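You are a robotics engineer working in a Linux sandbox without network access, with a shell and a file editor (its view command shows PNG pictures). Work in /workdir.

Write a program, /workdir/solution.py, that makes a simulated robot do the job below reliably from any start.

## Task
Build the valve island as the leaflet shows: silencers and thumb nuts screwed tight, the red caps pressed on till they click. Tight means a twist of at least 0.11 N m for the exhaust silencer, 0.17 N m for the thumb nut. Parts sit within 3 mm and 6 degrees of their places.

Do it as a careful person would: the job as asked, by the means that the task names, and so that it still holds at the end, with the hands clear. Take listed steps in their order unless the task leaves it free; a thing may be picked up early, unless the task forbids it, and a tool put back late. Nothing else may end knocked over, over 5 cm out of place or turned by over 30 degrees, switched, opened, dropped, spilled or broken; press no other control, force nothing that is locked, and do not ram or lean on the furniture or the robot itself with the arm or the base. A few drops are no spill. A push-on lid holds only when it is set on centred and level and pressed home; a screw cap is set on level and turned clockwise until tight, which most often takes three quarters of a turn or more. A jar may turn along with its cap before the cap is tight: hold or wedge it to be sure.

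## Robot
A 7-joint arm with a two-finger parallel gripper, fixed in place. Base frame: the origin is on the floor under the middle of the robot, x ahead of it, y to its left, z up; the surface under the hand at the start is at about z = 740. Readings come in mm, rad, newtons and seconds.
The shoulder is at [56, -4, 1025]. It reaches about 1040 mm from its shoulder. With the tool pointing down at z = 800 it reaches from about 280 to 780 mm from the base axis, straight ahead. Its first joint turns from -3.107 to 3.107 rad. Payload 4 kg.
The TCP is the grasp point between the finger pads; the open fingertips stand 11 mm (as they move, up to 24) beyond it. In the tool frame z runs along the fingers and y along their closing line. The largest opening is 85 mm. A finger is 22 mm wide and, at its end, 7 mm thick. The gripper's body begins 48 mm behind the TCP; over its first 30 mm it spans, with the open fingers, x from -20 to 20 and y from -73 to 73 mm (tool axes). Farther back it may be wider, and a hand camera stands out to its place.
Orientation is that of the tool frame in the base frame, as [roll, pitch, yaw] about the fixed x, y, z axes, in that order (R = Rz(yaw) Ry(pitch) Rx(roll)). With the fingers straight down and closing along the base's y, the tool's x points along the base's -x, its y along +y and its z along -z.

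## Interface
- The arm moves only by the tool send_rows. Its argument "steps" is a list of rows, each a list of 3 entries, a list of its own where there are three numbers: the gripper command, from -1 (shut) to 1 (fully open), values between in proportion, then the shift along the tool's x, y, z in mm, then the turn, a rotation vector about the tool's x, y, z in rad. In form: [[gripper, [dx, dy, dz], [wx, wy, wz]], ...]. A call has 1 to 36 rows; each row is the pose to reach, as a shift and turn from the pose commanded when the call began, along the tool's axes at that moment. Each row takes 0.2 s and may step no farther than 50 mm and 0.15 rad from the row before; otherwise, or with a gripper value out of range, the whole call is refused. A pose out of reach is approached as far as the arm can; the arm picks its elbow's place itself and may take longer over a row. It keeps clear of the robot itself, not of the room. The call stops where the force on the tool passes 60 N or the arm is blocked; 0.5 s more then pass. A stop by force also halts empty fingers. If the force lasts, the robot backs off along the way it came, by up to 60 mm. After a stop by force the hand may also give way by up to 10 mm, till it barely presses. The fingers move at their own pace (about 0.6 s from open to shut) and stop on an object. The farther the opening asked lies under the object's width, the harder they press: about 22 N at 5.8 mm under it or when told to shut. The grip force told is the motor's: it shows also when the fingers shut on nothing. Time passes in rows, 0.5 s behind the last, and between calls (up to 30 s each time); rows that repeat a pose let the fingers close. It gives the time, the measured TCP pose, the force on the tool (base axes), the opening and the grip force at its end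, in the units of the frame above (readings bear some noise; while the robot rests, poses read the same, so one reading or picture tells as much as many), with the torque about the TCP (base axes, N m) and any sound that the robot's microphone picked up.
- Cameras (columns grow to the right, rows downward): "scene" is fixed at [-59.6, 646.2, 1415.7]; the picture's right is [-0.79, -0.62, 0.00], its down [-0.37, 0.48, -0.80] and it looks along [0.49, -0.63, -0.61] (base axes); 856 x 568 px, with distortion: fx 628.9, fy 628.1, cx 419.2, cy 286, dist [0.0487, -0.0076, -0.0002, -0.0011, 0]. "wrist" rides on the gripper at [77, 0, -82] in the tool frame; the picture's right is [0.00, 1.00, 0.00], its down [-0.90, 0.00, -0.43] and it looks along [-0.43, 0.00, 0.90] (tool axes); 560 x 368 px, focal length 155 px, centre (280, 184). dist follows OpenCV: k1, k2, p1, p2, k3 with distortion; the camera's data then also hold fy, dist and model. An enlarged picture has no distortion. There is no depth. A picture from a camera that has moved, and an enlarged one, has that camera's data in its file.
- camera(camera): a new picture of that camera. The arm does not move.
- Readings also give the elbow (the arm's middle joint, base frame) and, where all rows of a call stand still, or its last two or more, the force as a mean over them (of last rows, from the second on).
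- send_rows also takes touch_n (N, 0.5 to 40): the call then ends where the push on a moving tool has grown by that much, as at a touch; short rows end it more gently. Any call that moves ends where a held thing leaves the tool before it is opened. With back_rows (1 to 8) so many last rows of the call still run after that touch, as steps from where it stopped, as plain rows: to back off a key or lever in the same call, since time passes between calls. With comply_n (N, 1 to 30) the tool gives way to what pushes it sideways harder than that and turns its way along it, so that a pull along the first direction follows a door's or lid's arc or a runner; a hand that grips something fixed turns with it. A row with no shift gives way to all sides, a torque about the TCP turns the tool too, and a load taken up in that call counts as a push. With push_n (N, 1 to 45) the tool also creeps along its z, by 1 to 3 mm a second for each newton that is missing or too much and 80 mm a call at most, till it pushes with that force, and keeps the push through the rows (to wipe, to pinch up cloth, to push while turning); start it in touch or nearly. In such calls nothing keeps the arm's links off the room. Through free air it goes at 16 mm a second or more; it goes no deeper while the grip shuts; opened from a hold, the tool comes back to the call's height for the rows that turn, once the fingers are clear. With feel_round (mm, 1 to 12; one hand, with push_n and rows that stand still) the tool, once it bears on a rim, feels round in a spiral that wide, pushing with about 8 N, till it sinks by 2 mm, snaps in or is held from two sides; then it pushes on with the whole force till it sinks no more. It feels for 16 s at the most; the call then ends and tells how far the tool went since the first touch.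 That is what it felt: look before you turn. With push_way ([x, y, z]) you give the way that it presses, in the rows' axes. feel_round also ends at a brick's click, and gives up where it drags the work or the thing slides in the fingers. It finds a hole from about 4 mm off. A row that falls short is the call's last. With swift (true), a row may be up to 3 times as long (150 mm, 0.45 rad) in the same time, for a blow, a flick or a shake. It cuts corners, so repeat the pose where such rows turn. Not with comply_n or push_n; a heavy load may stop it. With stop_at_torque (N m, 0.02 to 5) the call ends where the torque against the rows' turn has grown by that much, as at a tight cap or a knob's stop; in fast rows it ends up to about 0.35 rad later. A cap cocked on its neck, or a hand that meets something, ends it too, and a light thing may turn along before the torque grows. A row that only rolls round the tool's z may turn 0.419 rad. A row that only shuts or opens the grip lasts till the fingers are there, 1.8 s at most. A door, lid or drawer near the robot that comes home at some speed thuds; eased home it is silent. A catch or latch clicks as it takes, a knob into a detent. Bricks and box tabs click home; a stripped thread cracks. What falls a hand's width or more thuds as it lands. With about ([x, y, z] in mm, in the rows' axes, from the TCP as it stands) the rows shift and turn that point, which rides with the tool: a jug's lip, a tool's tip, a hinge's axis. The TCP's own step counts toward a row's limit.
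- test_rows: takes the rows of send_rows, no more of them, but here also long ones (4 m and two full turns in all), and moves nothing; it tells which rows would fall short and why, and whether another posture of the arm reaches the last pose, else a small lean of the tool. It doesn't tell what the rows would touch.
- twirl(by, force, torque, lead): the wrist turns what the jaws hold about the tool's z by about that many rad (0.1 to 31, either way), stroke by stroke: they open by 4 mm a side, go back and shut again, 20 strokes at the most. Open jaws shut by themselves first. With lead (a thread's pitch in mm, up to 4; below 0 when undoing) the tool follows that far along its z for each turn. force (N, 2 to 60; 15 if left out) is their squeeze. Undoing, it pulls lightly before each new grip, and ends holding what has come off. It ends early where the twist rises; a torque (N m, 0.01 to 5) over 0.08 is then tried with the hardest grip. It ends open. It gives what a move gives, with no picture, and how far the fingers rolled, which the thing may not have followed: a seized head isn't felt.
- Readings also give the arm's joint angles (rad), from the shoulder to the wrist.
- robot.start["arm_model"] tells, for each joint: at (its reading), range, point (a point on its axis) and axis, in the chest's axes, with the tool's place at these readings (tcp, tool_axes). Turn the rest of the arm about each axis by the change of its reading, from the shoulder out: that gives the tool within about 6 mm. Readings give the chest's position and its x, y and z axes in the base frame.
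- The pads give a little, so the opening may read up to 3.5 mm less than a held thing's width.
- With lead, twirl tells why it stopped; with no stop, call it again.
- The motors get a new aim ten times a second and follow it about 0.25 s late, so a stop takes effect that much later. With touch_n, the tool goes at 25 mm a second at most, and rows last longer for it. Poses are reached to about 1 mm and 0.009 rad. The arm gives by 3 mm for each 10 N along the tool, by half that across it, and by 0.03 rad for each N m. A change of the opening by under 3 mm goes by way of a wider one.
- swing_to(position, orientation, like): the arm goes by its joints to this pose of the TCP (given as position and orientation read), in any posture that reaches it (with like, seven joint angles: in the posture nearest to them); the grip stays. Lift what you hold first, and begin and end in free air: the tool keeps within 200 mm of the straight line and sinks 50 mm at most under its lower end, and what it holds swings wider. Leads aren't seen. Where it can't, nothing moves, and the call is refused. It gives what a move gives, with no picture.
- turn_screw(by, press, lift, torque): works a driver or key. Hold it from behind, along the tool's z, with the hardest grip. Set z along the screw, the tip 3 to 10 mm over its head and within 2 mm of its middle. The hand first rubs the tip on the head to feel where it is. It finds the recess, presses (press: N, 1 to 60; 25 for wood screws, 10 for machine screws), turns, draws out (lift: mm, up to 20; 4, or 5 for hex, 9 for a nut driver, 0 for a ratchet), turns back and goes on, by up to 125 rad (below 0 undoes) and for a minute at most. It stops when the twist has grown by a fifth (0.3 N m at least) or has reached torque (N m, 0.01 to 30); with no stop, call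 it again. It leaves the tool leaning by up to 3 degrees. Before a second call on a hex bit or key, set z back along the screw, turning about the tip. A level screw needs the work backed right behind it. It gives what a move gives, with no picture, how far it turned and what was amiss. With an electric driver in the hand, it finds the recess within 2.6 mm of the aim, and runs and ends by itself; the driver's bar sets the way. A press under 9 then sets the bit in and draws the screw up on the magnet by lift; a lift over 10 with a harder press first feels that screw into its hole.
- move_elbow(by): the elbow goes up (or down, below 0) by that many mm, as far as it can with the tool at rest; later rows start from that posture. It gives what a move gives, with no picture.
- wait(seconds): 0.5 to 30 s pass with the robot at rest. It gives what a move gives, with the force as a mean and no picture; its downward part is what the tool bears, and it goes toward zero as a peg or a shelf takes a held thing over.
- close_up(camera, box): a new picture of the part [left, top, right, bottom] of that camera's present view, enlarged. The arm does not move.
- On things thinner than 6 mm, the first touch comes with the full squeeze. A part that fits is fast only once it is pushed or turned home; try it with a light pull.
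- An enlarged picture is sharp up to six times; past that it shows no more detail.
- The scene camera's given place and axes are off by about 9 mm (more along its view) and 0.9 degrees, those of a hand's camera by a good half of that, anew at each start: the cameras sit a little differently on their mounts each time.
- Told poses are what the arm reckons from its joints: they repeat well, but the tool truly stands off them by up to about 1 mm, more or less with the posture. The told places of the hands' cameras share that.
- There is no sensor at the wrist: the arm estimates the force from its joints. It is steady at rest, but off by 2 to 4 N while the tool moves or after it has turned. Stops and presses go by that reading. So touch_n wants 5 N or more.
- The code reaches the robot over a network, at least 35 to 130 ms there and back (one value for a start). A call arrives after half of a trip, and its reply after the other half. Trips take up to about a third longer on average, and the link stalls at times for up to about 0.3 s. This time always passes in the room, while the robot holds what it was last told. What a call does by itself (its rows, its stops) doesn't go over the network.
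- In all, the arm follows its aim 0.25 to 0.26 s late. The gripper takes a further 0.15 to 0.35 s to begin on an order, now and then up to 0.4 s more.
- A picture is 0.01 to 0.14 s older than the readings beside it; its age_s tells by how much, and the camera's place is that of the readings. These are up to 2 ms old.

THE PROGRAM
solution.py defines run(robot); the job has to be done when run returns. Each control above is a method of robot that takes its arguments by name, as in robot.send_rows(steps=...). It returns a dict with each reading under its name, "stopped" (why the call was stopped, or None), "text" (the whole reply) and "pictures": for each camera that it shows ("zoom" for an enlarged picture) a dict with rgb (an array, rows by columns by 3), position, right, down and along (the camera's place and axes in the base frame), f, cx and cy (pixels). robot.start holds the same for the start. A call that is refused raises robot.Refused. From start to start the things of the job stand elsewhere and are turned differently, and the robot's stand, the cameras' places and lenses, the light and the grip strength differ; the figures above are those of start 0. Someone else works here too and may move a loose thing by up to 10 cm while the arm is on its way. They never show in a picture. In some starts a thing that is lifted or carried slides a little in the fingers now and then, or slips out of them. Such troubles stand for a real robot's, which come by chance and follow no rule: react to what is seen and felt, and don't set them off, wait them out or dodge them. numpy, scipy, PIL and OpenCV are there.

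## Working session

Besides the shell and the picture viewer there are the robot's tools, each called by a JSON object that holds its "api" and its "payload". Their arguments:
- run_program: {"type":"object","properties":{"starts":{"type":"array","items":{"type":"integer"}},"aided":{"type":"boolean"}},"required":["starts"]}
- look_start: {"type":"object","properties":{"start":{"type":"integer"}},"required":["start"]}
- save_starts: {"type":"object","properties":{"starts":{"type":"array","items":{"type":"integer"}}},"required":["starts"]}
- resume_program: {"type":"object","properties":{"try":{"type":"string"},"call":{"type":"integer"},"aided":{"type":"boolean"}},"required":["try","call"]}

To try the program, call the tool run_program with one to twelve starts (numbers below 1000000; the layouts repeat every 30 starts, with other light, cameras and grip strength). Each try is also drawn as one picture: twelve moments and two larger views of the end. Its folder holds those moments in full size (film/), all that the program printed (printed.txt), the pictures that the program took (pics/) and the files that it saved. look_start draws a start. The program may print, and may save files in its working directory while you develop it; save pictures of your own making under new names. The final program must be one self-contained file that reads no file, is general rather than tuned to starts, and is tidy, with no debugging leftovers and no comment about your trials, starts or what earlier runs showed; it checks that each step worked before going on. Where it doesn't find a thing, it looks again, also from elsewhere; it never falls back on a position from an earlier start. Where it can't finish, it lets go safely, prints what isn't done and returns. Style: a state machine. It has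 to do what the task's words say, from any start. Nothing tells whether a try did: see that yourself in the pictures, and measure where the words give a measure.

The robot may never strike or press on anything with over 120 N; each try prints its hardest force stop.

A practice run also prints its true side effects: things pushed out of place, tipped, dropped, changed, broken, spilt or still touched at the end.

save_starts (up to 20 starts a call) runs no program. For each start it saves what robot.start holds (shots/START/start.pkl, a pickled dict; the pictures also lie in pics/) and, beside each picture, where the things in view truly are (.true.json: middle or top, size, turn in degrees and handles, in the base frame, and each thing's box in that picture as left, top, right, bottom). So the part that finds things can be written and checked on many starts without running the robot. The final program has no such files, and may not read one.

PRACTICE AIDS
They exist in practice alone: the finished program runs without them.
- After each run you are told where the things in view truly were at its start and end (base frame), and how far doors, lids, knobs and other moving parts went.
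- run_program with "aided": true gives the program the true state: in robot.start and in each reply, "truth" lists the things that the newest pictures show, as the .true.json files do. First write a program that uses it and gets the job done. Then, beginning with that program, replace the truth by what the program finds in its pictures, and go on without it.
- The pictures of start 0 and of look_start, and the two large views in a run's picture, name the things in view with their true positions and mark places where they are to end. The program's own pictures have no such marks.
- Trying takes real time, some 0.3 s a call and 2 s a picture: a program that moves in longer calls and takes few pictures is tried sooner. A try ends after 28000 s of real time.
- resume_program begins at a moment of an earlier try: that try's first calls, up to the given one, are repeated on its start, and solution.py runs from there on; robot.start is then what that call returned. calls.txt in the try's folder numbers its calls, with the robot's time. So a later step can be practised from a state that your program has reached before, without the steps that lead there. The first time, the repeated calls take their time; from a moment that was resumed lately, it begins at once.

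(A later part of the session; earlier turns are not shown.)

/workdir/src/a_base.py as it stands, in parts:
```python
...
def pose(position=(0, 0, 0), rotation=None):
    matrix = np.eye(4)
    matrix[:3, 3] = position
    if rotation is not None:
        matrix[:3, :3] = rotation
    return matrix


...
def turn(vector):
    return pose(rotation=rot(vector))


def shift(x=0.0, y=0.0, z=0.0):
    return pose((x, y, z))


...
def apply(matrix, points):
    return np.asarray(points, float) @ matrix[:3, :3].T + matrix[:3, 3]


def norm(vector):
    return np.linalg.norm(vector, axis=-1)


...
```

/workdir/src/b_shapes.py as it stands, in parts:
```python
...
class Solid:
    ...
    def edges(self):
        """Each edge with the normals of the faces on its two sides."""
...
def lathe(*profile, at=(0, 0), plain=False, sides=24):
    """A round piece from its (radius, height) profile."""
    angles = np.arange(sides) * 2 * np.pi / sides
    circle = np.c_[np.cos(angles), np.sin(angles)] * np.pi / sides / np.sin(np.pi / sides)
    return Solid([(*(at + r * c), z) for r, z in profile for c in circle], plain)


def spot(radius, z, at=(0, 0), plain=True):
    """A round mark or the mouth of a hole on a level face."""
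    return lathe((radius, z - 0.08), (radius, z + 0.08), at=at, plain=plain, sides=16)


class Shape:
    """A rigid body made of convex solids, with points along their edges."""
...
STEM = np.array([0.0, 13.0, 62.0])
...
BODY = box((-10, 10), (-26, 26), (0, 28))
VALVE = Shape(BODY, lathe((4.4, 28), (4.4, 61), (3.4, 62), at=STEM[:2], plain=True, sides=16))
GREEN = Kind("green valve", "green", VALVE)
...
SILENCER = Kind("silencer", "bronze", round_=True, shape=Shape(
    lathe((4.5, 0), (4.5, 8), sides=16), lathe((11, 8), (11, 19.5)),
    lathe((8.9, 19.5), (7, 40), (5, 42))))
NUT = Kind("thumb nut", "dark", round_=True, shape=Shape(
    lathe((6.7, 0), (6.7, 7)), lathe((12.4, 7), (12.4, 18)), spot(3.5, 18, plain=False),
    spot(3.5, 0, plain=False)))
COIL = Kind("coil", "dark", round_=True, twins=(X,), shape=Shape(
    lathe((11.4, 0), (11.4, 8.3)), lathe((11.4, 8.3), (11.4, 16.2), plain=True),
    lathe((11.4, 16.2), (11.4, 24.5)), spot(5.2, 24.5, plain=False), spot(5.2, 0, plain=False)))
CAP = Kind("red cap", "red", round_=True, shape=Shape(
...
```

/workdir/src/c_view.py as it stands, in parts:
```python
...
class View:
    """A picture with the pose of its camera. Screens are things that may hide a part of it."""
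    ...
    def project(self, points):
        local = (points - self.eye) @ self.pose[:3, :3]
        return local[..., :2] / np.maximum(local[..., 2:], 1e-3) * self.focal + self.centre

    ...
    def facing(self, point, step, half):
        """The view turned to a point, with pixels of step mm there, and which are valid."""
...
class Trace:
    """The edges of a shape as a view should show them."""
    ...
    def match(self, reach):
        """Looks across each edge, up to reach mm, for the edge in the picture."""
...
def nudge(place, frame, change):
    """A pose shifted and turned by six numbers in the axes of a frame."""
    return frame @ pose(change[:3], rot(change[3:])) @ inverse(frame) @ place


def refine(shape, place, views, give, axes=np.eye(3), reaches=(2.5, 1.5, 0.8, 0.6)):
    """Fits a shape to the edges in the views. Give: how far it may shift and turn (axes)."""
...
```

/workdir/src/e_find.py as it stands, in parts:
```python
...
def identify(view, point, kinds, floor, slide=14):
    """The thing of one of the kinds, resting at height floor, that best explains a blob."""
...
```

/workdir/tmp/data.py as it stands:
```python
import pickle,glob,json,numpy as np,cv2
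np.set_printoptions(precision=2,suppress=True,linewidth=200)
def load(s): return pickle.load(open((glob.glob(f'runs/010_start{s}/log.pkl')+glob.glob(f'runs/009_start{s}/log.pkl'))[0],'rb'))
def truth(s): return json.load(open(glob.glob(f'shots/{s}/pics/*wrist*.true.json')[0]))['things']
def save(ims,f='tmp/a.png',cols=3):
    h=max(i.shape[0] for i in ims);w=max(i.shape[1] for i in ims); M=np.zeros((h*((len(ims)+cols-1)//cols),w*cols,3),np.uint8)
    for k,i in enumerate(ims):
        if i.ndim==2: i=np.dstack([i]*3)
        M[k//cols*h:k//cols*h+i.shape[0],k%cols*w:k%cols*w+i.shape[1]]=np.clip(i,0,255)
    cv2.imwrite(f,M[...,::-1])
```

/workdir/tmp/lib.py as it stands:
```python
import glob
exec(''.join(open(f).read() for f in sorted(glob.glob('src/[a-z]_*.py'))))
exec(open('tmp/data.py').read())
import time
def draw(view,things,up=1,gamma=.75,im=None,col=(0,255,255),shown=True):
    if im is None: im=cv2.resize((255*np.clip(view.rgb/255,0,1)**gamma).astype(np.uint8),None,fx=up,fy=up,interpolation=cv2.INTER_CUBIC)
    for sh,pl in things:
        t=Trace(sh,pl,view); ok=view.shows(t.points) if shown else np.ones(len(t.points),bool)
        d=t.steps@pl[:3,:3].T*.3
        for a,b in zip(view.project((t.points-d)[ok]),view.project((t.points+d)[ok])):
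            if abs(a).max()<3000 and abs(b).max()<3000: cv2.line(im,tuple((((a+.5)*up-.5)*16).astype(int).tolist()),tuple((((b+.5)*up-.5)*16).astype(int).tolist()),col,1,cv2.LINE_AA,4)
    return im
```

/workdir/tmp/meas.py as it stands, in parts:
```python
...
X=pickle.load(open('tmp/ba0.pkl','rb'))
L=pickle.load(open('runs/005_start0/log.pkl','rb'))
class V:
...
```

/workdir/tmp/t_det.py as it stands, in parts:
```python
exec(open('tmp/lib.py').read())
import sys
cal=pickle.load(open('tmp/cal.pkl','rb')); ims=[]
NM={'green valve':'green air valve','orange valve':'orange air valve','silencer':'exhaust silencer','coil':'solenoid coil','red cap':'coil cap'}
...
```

View /workdir/tmp/a.png

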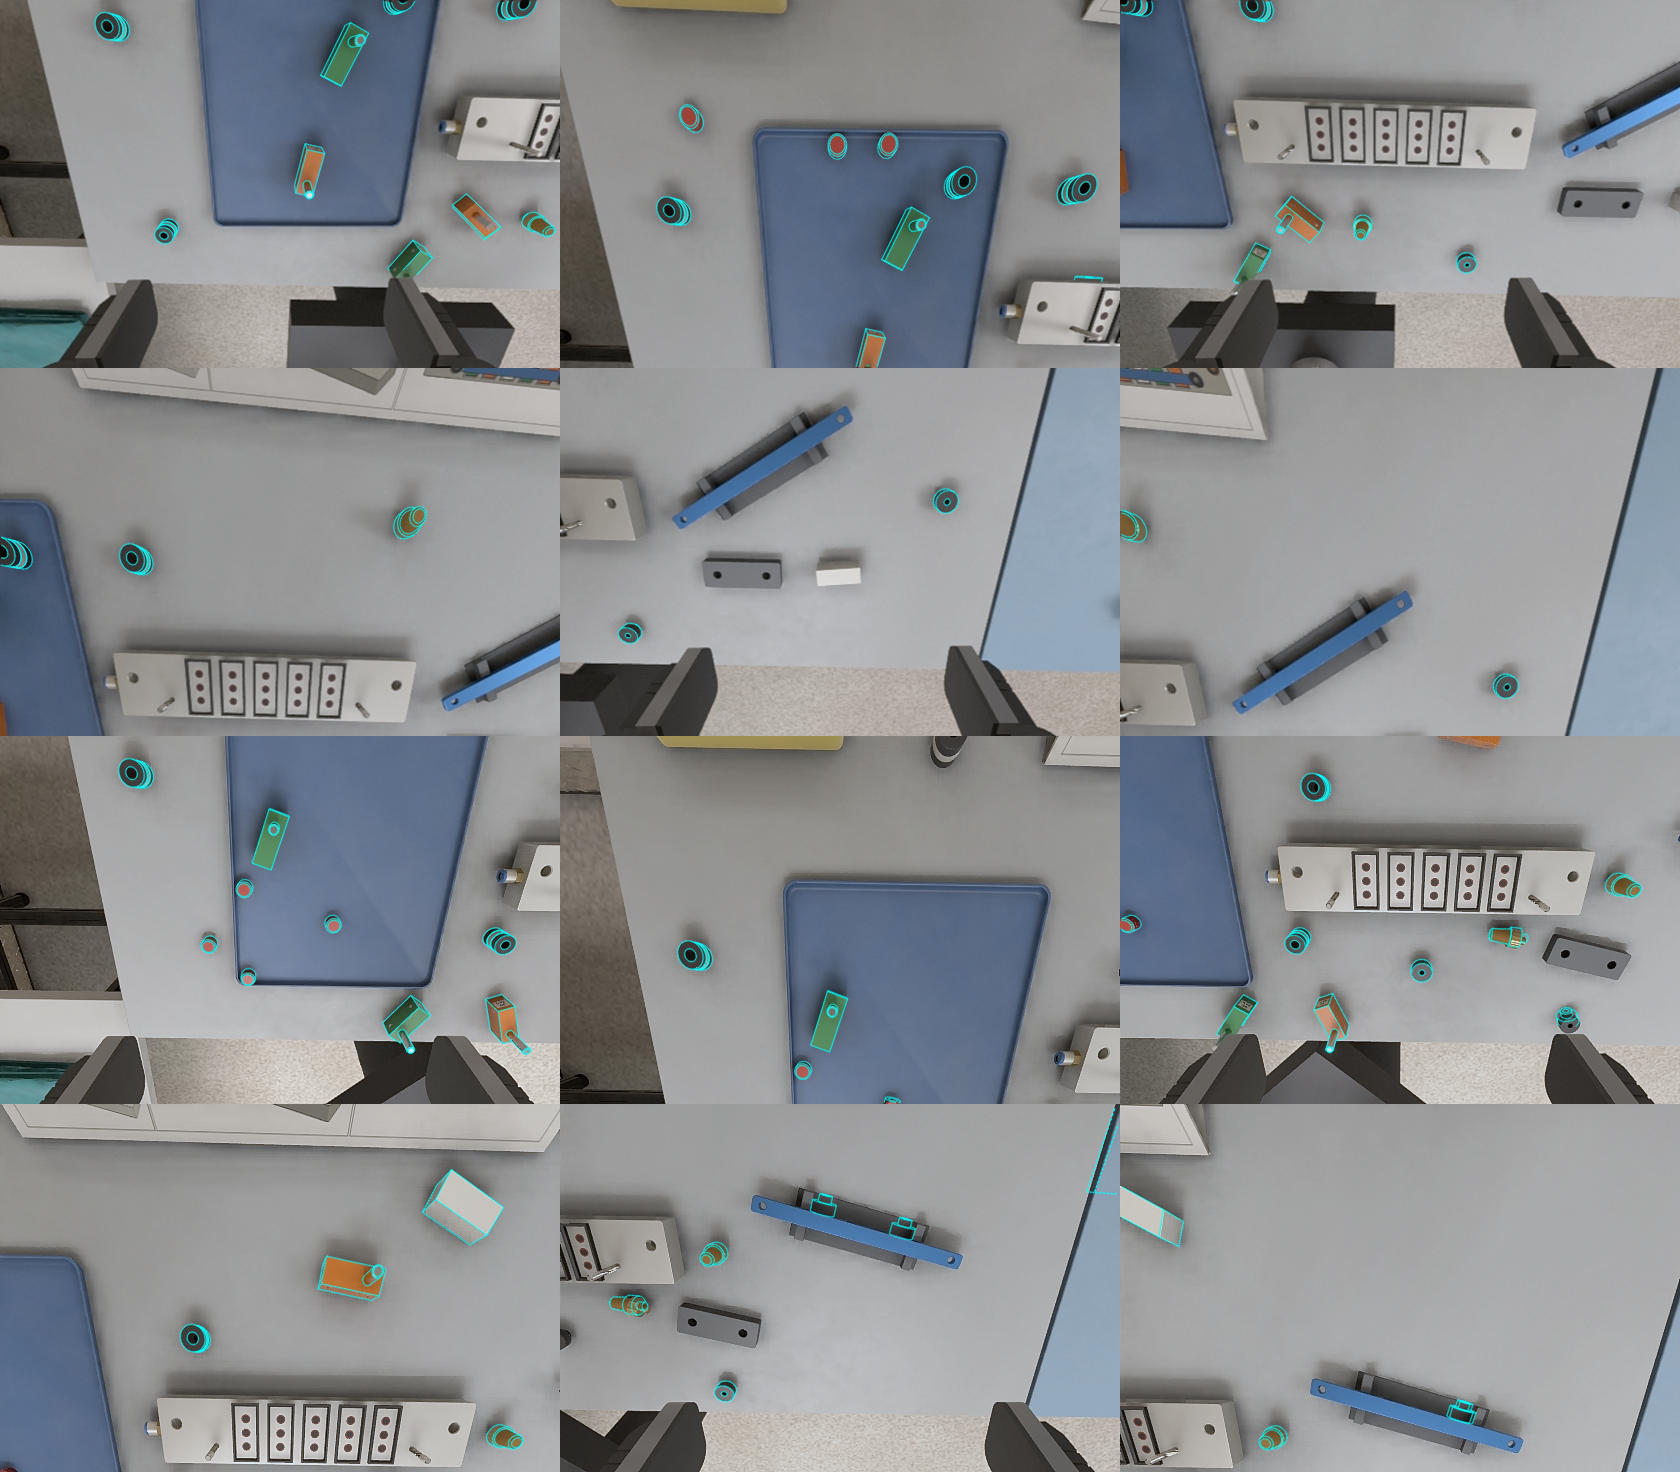

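```bash
cd /workdir; cat > tmp/t_dim.py <<'E'
exec(open('tmp/lib.py').read())
cal=pickle.load(open('tmp/cal.pkl','rb')); C,M,tint=cal[0]; zb=M[2,3]-31
L=pickle.load(open('runs/005_start0/log.pkl','rb'))
def fitdims(name,make,p0,place,V,give):
    p=np.array(p0,float)
    for it in range(5):
        sh=make(p); place=refine(sh,place,V,give,reaches=(1.5,.8,.6) if it else (4,2.5,1.5,.8))
        T=[Trace(sh,place,v).match(.8 if it<2 else .5) for v in V]
        def res(q):
            s2=make(q[6:]); pl=nudge(place,pose(place[:3,3]),q[:6]*(np.array(give)>0)); out=[(q[6:]-p0)*.5,q[:6]*.01]
            W=np.linalg.lstsq  # points follow their solid's corners
            for t in T:
                loc=t.local+t.mix@(s2.corners-sh.corners)
                out.append(t.found*np.sqrt(np.minimum(t.weights/6,1))*np.sum((t.view.project(apply(pl,loc))-t.targets)*t.normals,1))
            return np.concatenate(out)
        own=np.concatenate([[k]*len(s.corners) for k,s in enumerate(sh.solids)])
        ed=[(a,b,k) for k,s in enumerate(sh.solids) for a,b,_ in s.edges()]
        A=np.array([e[0] for e in ed]);B=np.array([e[1] for e in ed])
        ia=[np.flatnonzero((norm(sh.corners-a)<1e-9)&(own==k))[0] for a,b,k in ed]; ib=[np.flatnonzero((norm(sh.corners-b)<1e-9)&(own==k))[0] for a,b,k in ed]
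        for t in T:
            da=norm(t.local[:,None]-A); db=norm(t.local[:,None]-B); e=(da+db-norm(A-B)).argmin(1); r=np.arange(len(e)); f=da[r,e]/norm(A-B)[e]
            t.mix=np.zeros((len(e),len(sh.corners))); t.mix[r,np.array(ia)[e]]=1-f; t.mix[r,np.array(ib)[e]]+=f
        s=least_squares(res,np.r_[np.zeros(6),p],loss='cauchy',f_scale=.4,diff_step=None,max_nfev=8); p=s.x[6:]; place=nudge(place,pose(place[:3,3]),s.x[:6]*(np.array(give)>0))
    print(name,p,'z',round(place[2,3]-zb,2),'res',np.median(abs(s.fun)).round(2)); return make(p),place
VS=lambda tag:[View(l[2],C,tint,l[5]) for l in L[:-1] if l[3]==tag]
G=(3,3,0,0,0,.1); ims=[]
for name,make,p0,pl,give in (
 ('block',lambda p:Shape(box((-p[0],p[0]),(-p[1],p[1]),(0,p[2]))),(10,26,28),shift(392,-499,zb)@turn(.1*Z),(3,3,1,0,0,.1)),
 ('valve',lambda p:Shape(box((-p[0],p[0]),(-p[1],p[1]),(0,p[2])),lathe((p[3],p[2]),(p[3],p[4]),(p[5],p[6]),at=(0,p[7]),sides=16)),(10,26,28,4.4,61,3.4,62,13),shift(355,-7,zb)@turn(-.75*Z),G),
 ('nut',lambda p:Shape(lathe((p[0],0),(p[0],p[1])),lathe((p[2],p[1]),(p[2],p[3])),spot(p[4],p[3])),(6.7,7,12.4,18,3.5),shift(296.3,-221.8,zb),G),
 ('sil',lambda p:Shape(lathe((p[0],0),(p[0],p[1]),sides=16),lathe((p[2],p[1]),(p[2],p[3])),lathe((p[4],p[3]),(p[5],p[6]),(p[7],p[8]))),(4.5,8,11,19.5,8.9,7,40,5,42),shift(342,-85,zb),G),
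 ('coil',lambda p:Shape(lathe((p[0],0),(p[0],p[1])),lathe((p[0],p[1]),(p[0],p[2])),lathe((p[0],p[2]),(p[0],p[3])),spot(p[4],p[3])),(11.4,8.3,16.2,24.5,5.2),shift(582,14,zb),G),
 ('cap',lambda p:Shape(lathe((p[0],0),(p[0],p[1]),(p[2],p[3]))),(8.5,11.5,7,13),shift(611,202,zb+4),G)):
    V=VS(name)
    if name=='sil': pl=identify(V[0],np.array([342,-85,zb+20]),[SILENCER],zb,30).place
    sh,pl=fitdims(name,make,p0,pl,V,give)
    for v in V[1:]:
        c,_=v.facing(apply(pl,sh.middle),sh.radius/125,140); ims.append(draw(c,[(sh,pl)],shown=False))
save(ims,cols=6)
E
python tmp/t_dim.py
```

```text
block [ 9.91 25.87 28.79] z -1.04 res 0.19
valve [ 9.88 25.84 27.65  4.49 60.55  3.38 61.79 12.99] z 0.0 res 0.23
nut [ 6.63  8.3  12.6  17.58  3.89] z 0.0 res 0.41
sil [ 3.85  8.42 11.08 19.65  8.89  7.08 39.73  5.01 41.96] z 0.0 res 0.31
coil [11.47  8.44 15.64 24.46  4.93] z 0.0 res 0.52
cap [ 8.52 11.32  7.03 12.87] z 4.0 res 0.3
```

View /workdir/tmp/a.png

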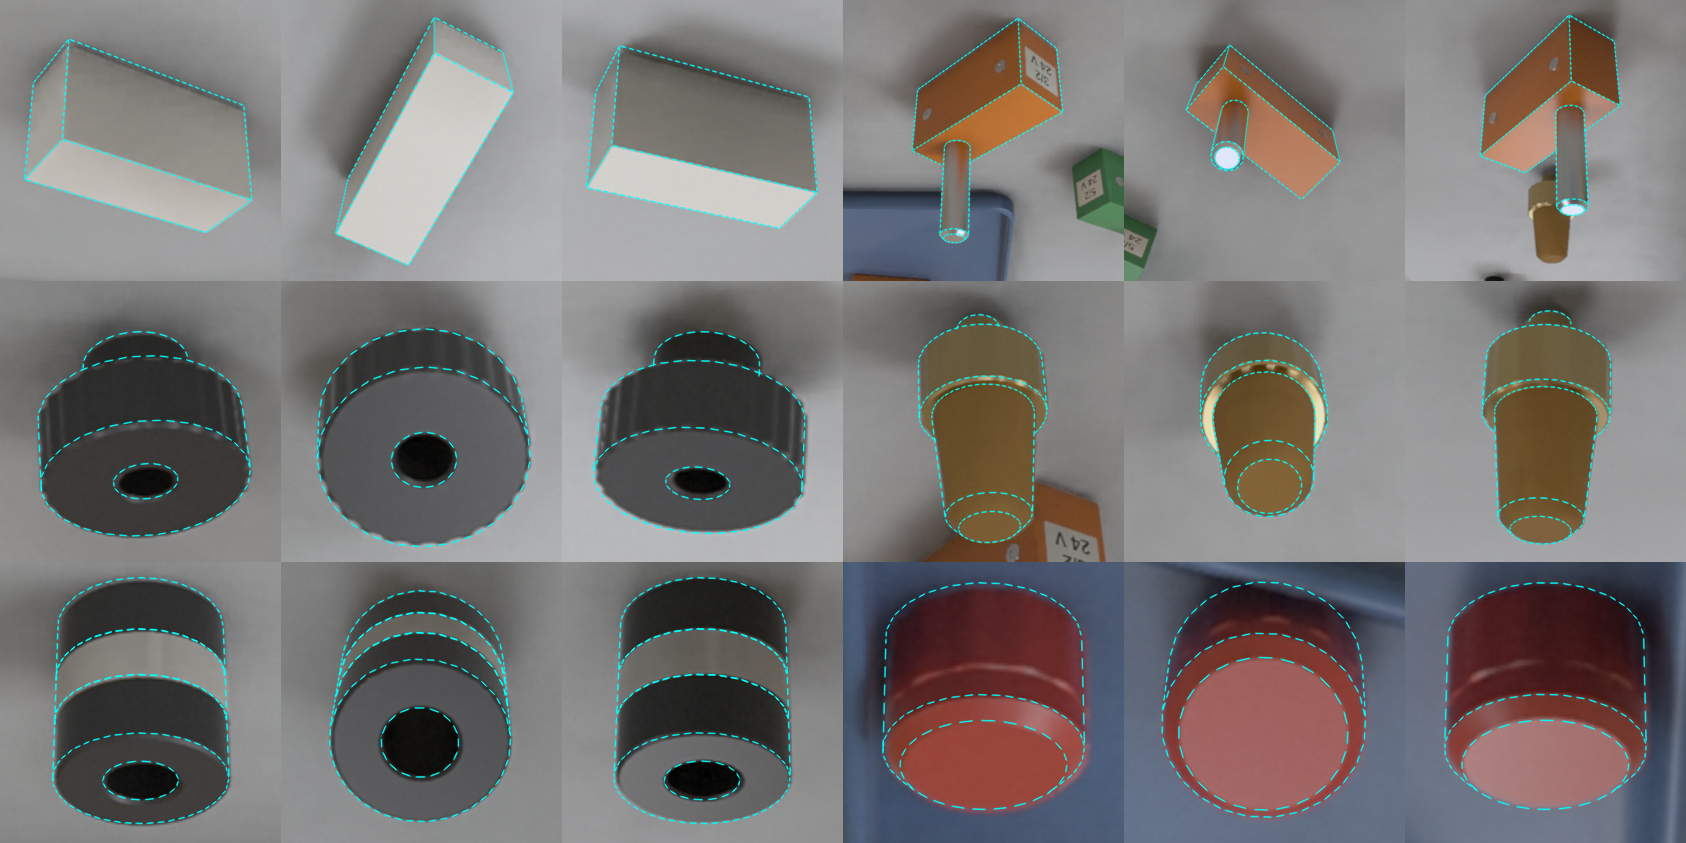

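```bash
cd /workdir; ls src; python - <<'E'
s=open('src/b_shapes.py').read()
s=s.replace("lathe((4.4, 28), (4.4, 61), (3.4, 62), at=STEM[:2], plain=True, sides=16)","lathe((4.5, 28), (4.5, 60.8), (3.4, 62), at=STEM[:2], plain=True, sides=16)")
s=s.replace("""    lathe((4.5, 0), (4.5, 8), sides=16), lathe((11, 8), (11, 19.5)),
    lathe((8.9, 19.5), (7, 40), (5, 42))))""","""    lathe((3.8, 0), (4.5, 1), (4.5, 8.4), sides=16), lathe((11.1, 8.4), (11.1, 19.7)),
    lathe((8.9, 19.7), (7.1, 39.8), (5, 42))))""")
s=s.replace("""    lathe((6.7, 0), (6.7, 7)), lathe((12.4, 7), (12.4, 18)), spot(3.5, 18, plain=False),
    spot(3.5, 0, plain=False)))""","""    lathe((6.6, 0), (6.6, 8.4)), lathe((12.6, 8.4), (12.6, 17.8)), spot(3.8, 17.8, plain=False),
    spot(3.8, 0, plain=False)))""")
s=s.replace("""    lathe((11.4, 0), (11.4, 8.3)), lathe((11.4, 8.3), (11.4, 16.2), plain=True),
    lathe((11.4, 16.2), (11.4, 24.5)), spot(5.2, 24.5, plain=False), spot(5.2, 0, plain=False)))""","""    lathe((11.5, 0), (11.5, 8.6)), lathe((11.5, 8.6), (11.5, 15.9), plain=True),
    lathe((11.5, 15.9), (11.5, 24.6)), spot(5, 24.6, plain=False), spot(5, 0, plain=False)))""")
open('src/b_shapes.py','w').write(s)
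E
grep -n -i -A3 "twirl" runs/007_start0/printed.txt | cut -c1-420 | head -20; grep -h "fingers rolled" runs/007_start0/printed.txt runs/008_start0/printed.txt | cut -c1-700 | sed 's/position.*contact_force/cf/' | head -14
```

```text
a_base.py
b_shapes.py
c_view.py
d_arm.py
e_find.py
     clock: 87.9 | cf: [-4.7, 0.7, 1.9] | mean force: [-4.73, 0.63, 1.93] | moment: [0.15, -1.28, 0.25] | finger_gap: 33.8 | finger_force: 0.0 | fingers rolled: 16.232 | strokes: 6
     clock: 113.1 | cf: [-2.3, 0.6, 1.0] | mean force: [-2.34, 0.4, 0.98] | moment: [0.1, -0.53, 0.22] | finger_gap: 33.4 | finger_force: 0.0 | fingers rolled: 2.496 | strokes: 3 | stopped: the twist at the wrist rose to the torque asked for
     clock: 203.2 | cf: [-5.8, 0.2, 2.9] | mean force: [-5.72, 0.25, 2.8] | moment: [0.35, -1.46, 0.39] | finger_gap: 33.4 | finger_force: 0.1 | fingers rolled: 16.755 | strokes: 6
     clock: 262.7 | cf: [-4.7, 0.3, 2.8] | mean force: [-5.05, 0.32, 2.78] | moment: [0.2, -1.4, 0.17] | finger_gap: 32.7 | finger_force: 0.1 | fingers rolled: 9.617 | strokes: 5
     clock: 304.7 | cf: [-2.6, 0.6, 2.3] | mean force: [-2.61, 0.56, 2.37] | moment: [-0.04, -0.73, 0.17] | finger_gap: 33.1 | finger_force: 0.1 | fingers rolled: 4.608 | strokes: 4 | stopped: it turns too hard, or the strokes slip, at about 0.23 N m
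     clock: 623.3 | cf: [-5.7, 1.2, 2.4] | mean force: [-5.72, 1.11, 2.27] | moment: [0.22, -1.42, 0.37] | finger_gap: 37.6 | finger_force: 0.0 | fingers rolled: 16.406 | strokes: 6
     clock: 695.8 | cf: [-5.0, 0.5, 2.9] | mean force: [-5.23, 0.48, 2.97] | moment: [0.17, -1.36, 0.58] | finger_gap: 37.6 | finger_force: 0.0 | fingers rolled: 15.708 | strokes: 6
     clock: 767.9 | cf: [-5.1, 0.8, 1.6] | mean force: [-5.22, 0.8, 1.61] | moment: [0.17, -1.36, 0.3] | finger_gap: 37.6 | finger_force: 0.1 | fingers rolled: 15.708 | strokes: 6
     clock: 845.3 | cf: [-0.5, 0.3, -0.3] | mean force: [-0.52, 0.38, -0.4] | moment: [0.12, -0.27, 0.2] | finger_gap: 36.9 | finger_force: 0.0 | fingers rolled: 13.282 | strokes: 7 | stopped: the twist at the wrist rose to the torque asked for
     clock: 921.9 | cf: [0.7, -2.3, -0.8] | mean force: [0.59, -2.1, -0.86] | moment: [0.08, -0.13, 0.09] | finger_gap: 0.0 | finger_force: 17.4 | fingers rolled: 1.047 | strokes: 2 | stopped: the grip shut on nothing
```

```bash
cd /workdir; cat src/e_find.py | sed -n '/^BLOB_SIZES/,$p' | head -5; grep -h "first touch" runs/008_start0/printed.txt | sed 's/position.*contact_force/cf/' | cut -c1-520 | head -6; grep -h "snap" runs/008_start0/printed.txt | cut -c1-520 | head -3
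```

```text
BLOB_SIZES = {"red": 5, "bronze": 7, "dark": 7, "green": 11, "orange": 11, "bright": 11}


def blobs(view, middle, reach, colours):
    """The (colour, point) of each part-sized blob on the level plane about a point."""
     clock: 439.9 | cf: [3.8, 0.1, 5.6] | mean force: [1.5, -1.58, 6.67] | moment: [-0.24, 0.05, 0.03] | finger_gap: 52.1 | finger_force: 21.5 | the tool went since the first touch: [-0.2, 0.2, -0.6]
     clock: 481.3 | cf: [4.7, 4.4, 7.1] | mean force: [2.37, 1.7, 7.44] | moment: [0.03, 0.16, -0.13] | finger_gap: 52.1 | finger_force: 21.6 | the tool went since the first touch: [0.0, -0.1, -0.3]
     clock: 516.7 | cf: [-0.5, 0.9, -0.4] | mean force: [-1.31, 1.75, 7.09] | moment: [-0.15, -0.07, -0.05] | finger_gap: 16.0 | finger_force: 22.0 | the tool went since the first touch: [-1.4, 1.2, -0.4] | stopped in row 8: it sank and bears again, or is held from two sides; the commanded pose is now the measured one
     clock: 560.2 | cf: [1.7, 0.4, 7.4] | mean force: [0.21, -0.58, 7.66] | moment: [-0.01, 0.02, -0.06] | finger_gap: 23.9 | finger_force: 22.0 | the tool went since the first touch: [-0.1, -0.1, -1.5]
     clock: 902.3 | cf: [0.2, 0.5, 4.7] | mean force: [0.7, -2.2, 7.04] | moment: [-0.06, -0.03, -0.06] | finger_gap: 44.8 | finger_force: 4.4 | the tool went since the first touch: [1.3, -1.2, -5.3] | stopped in row 8: it sank and bears again, or is held from two sides; the commanded pose is now the measured one
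     clock: 952.8 | cf: [0.0, 0.1, -0.2] | mean force: [-0.19, -0.18, 4.45] | moment: [-0.17, -0.14, -0.04] | finger_gap: 22.8 | finger_force: 22.3 | the tool went since the first touch: [-2.6, 1.3, -34.2] | stopped in row 8: it sank and bears again, or is held from two sides; the commanded pose is now the measured one
     clock: 1050.9 | position: [479.5, -77.3, 851.4] | orientation: [3.141, -0.002, -1.568] | contact_force: [-2.9, 0.0, 7.9] | mean force: [-1.93, -0.61, 14.5] | moment: [0.01, -0.03, 0.01] | finger_gap: 16.7 | finger_force: 21.8 | heard: snap
```

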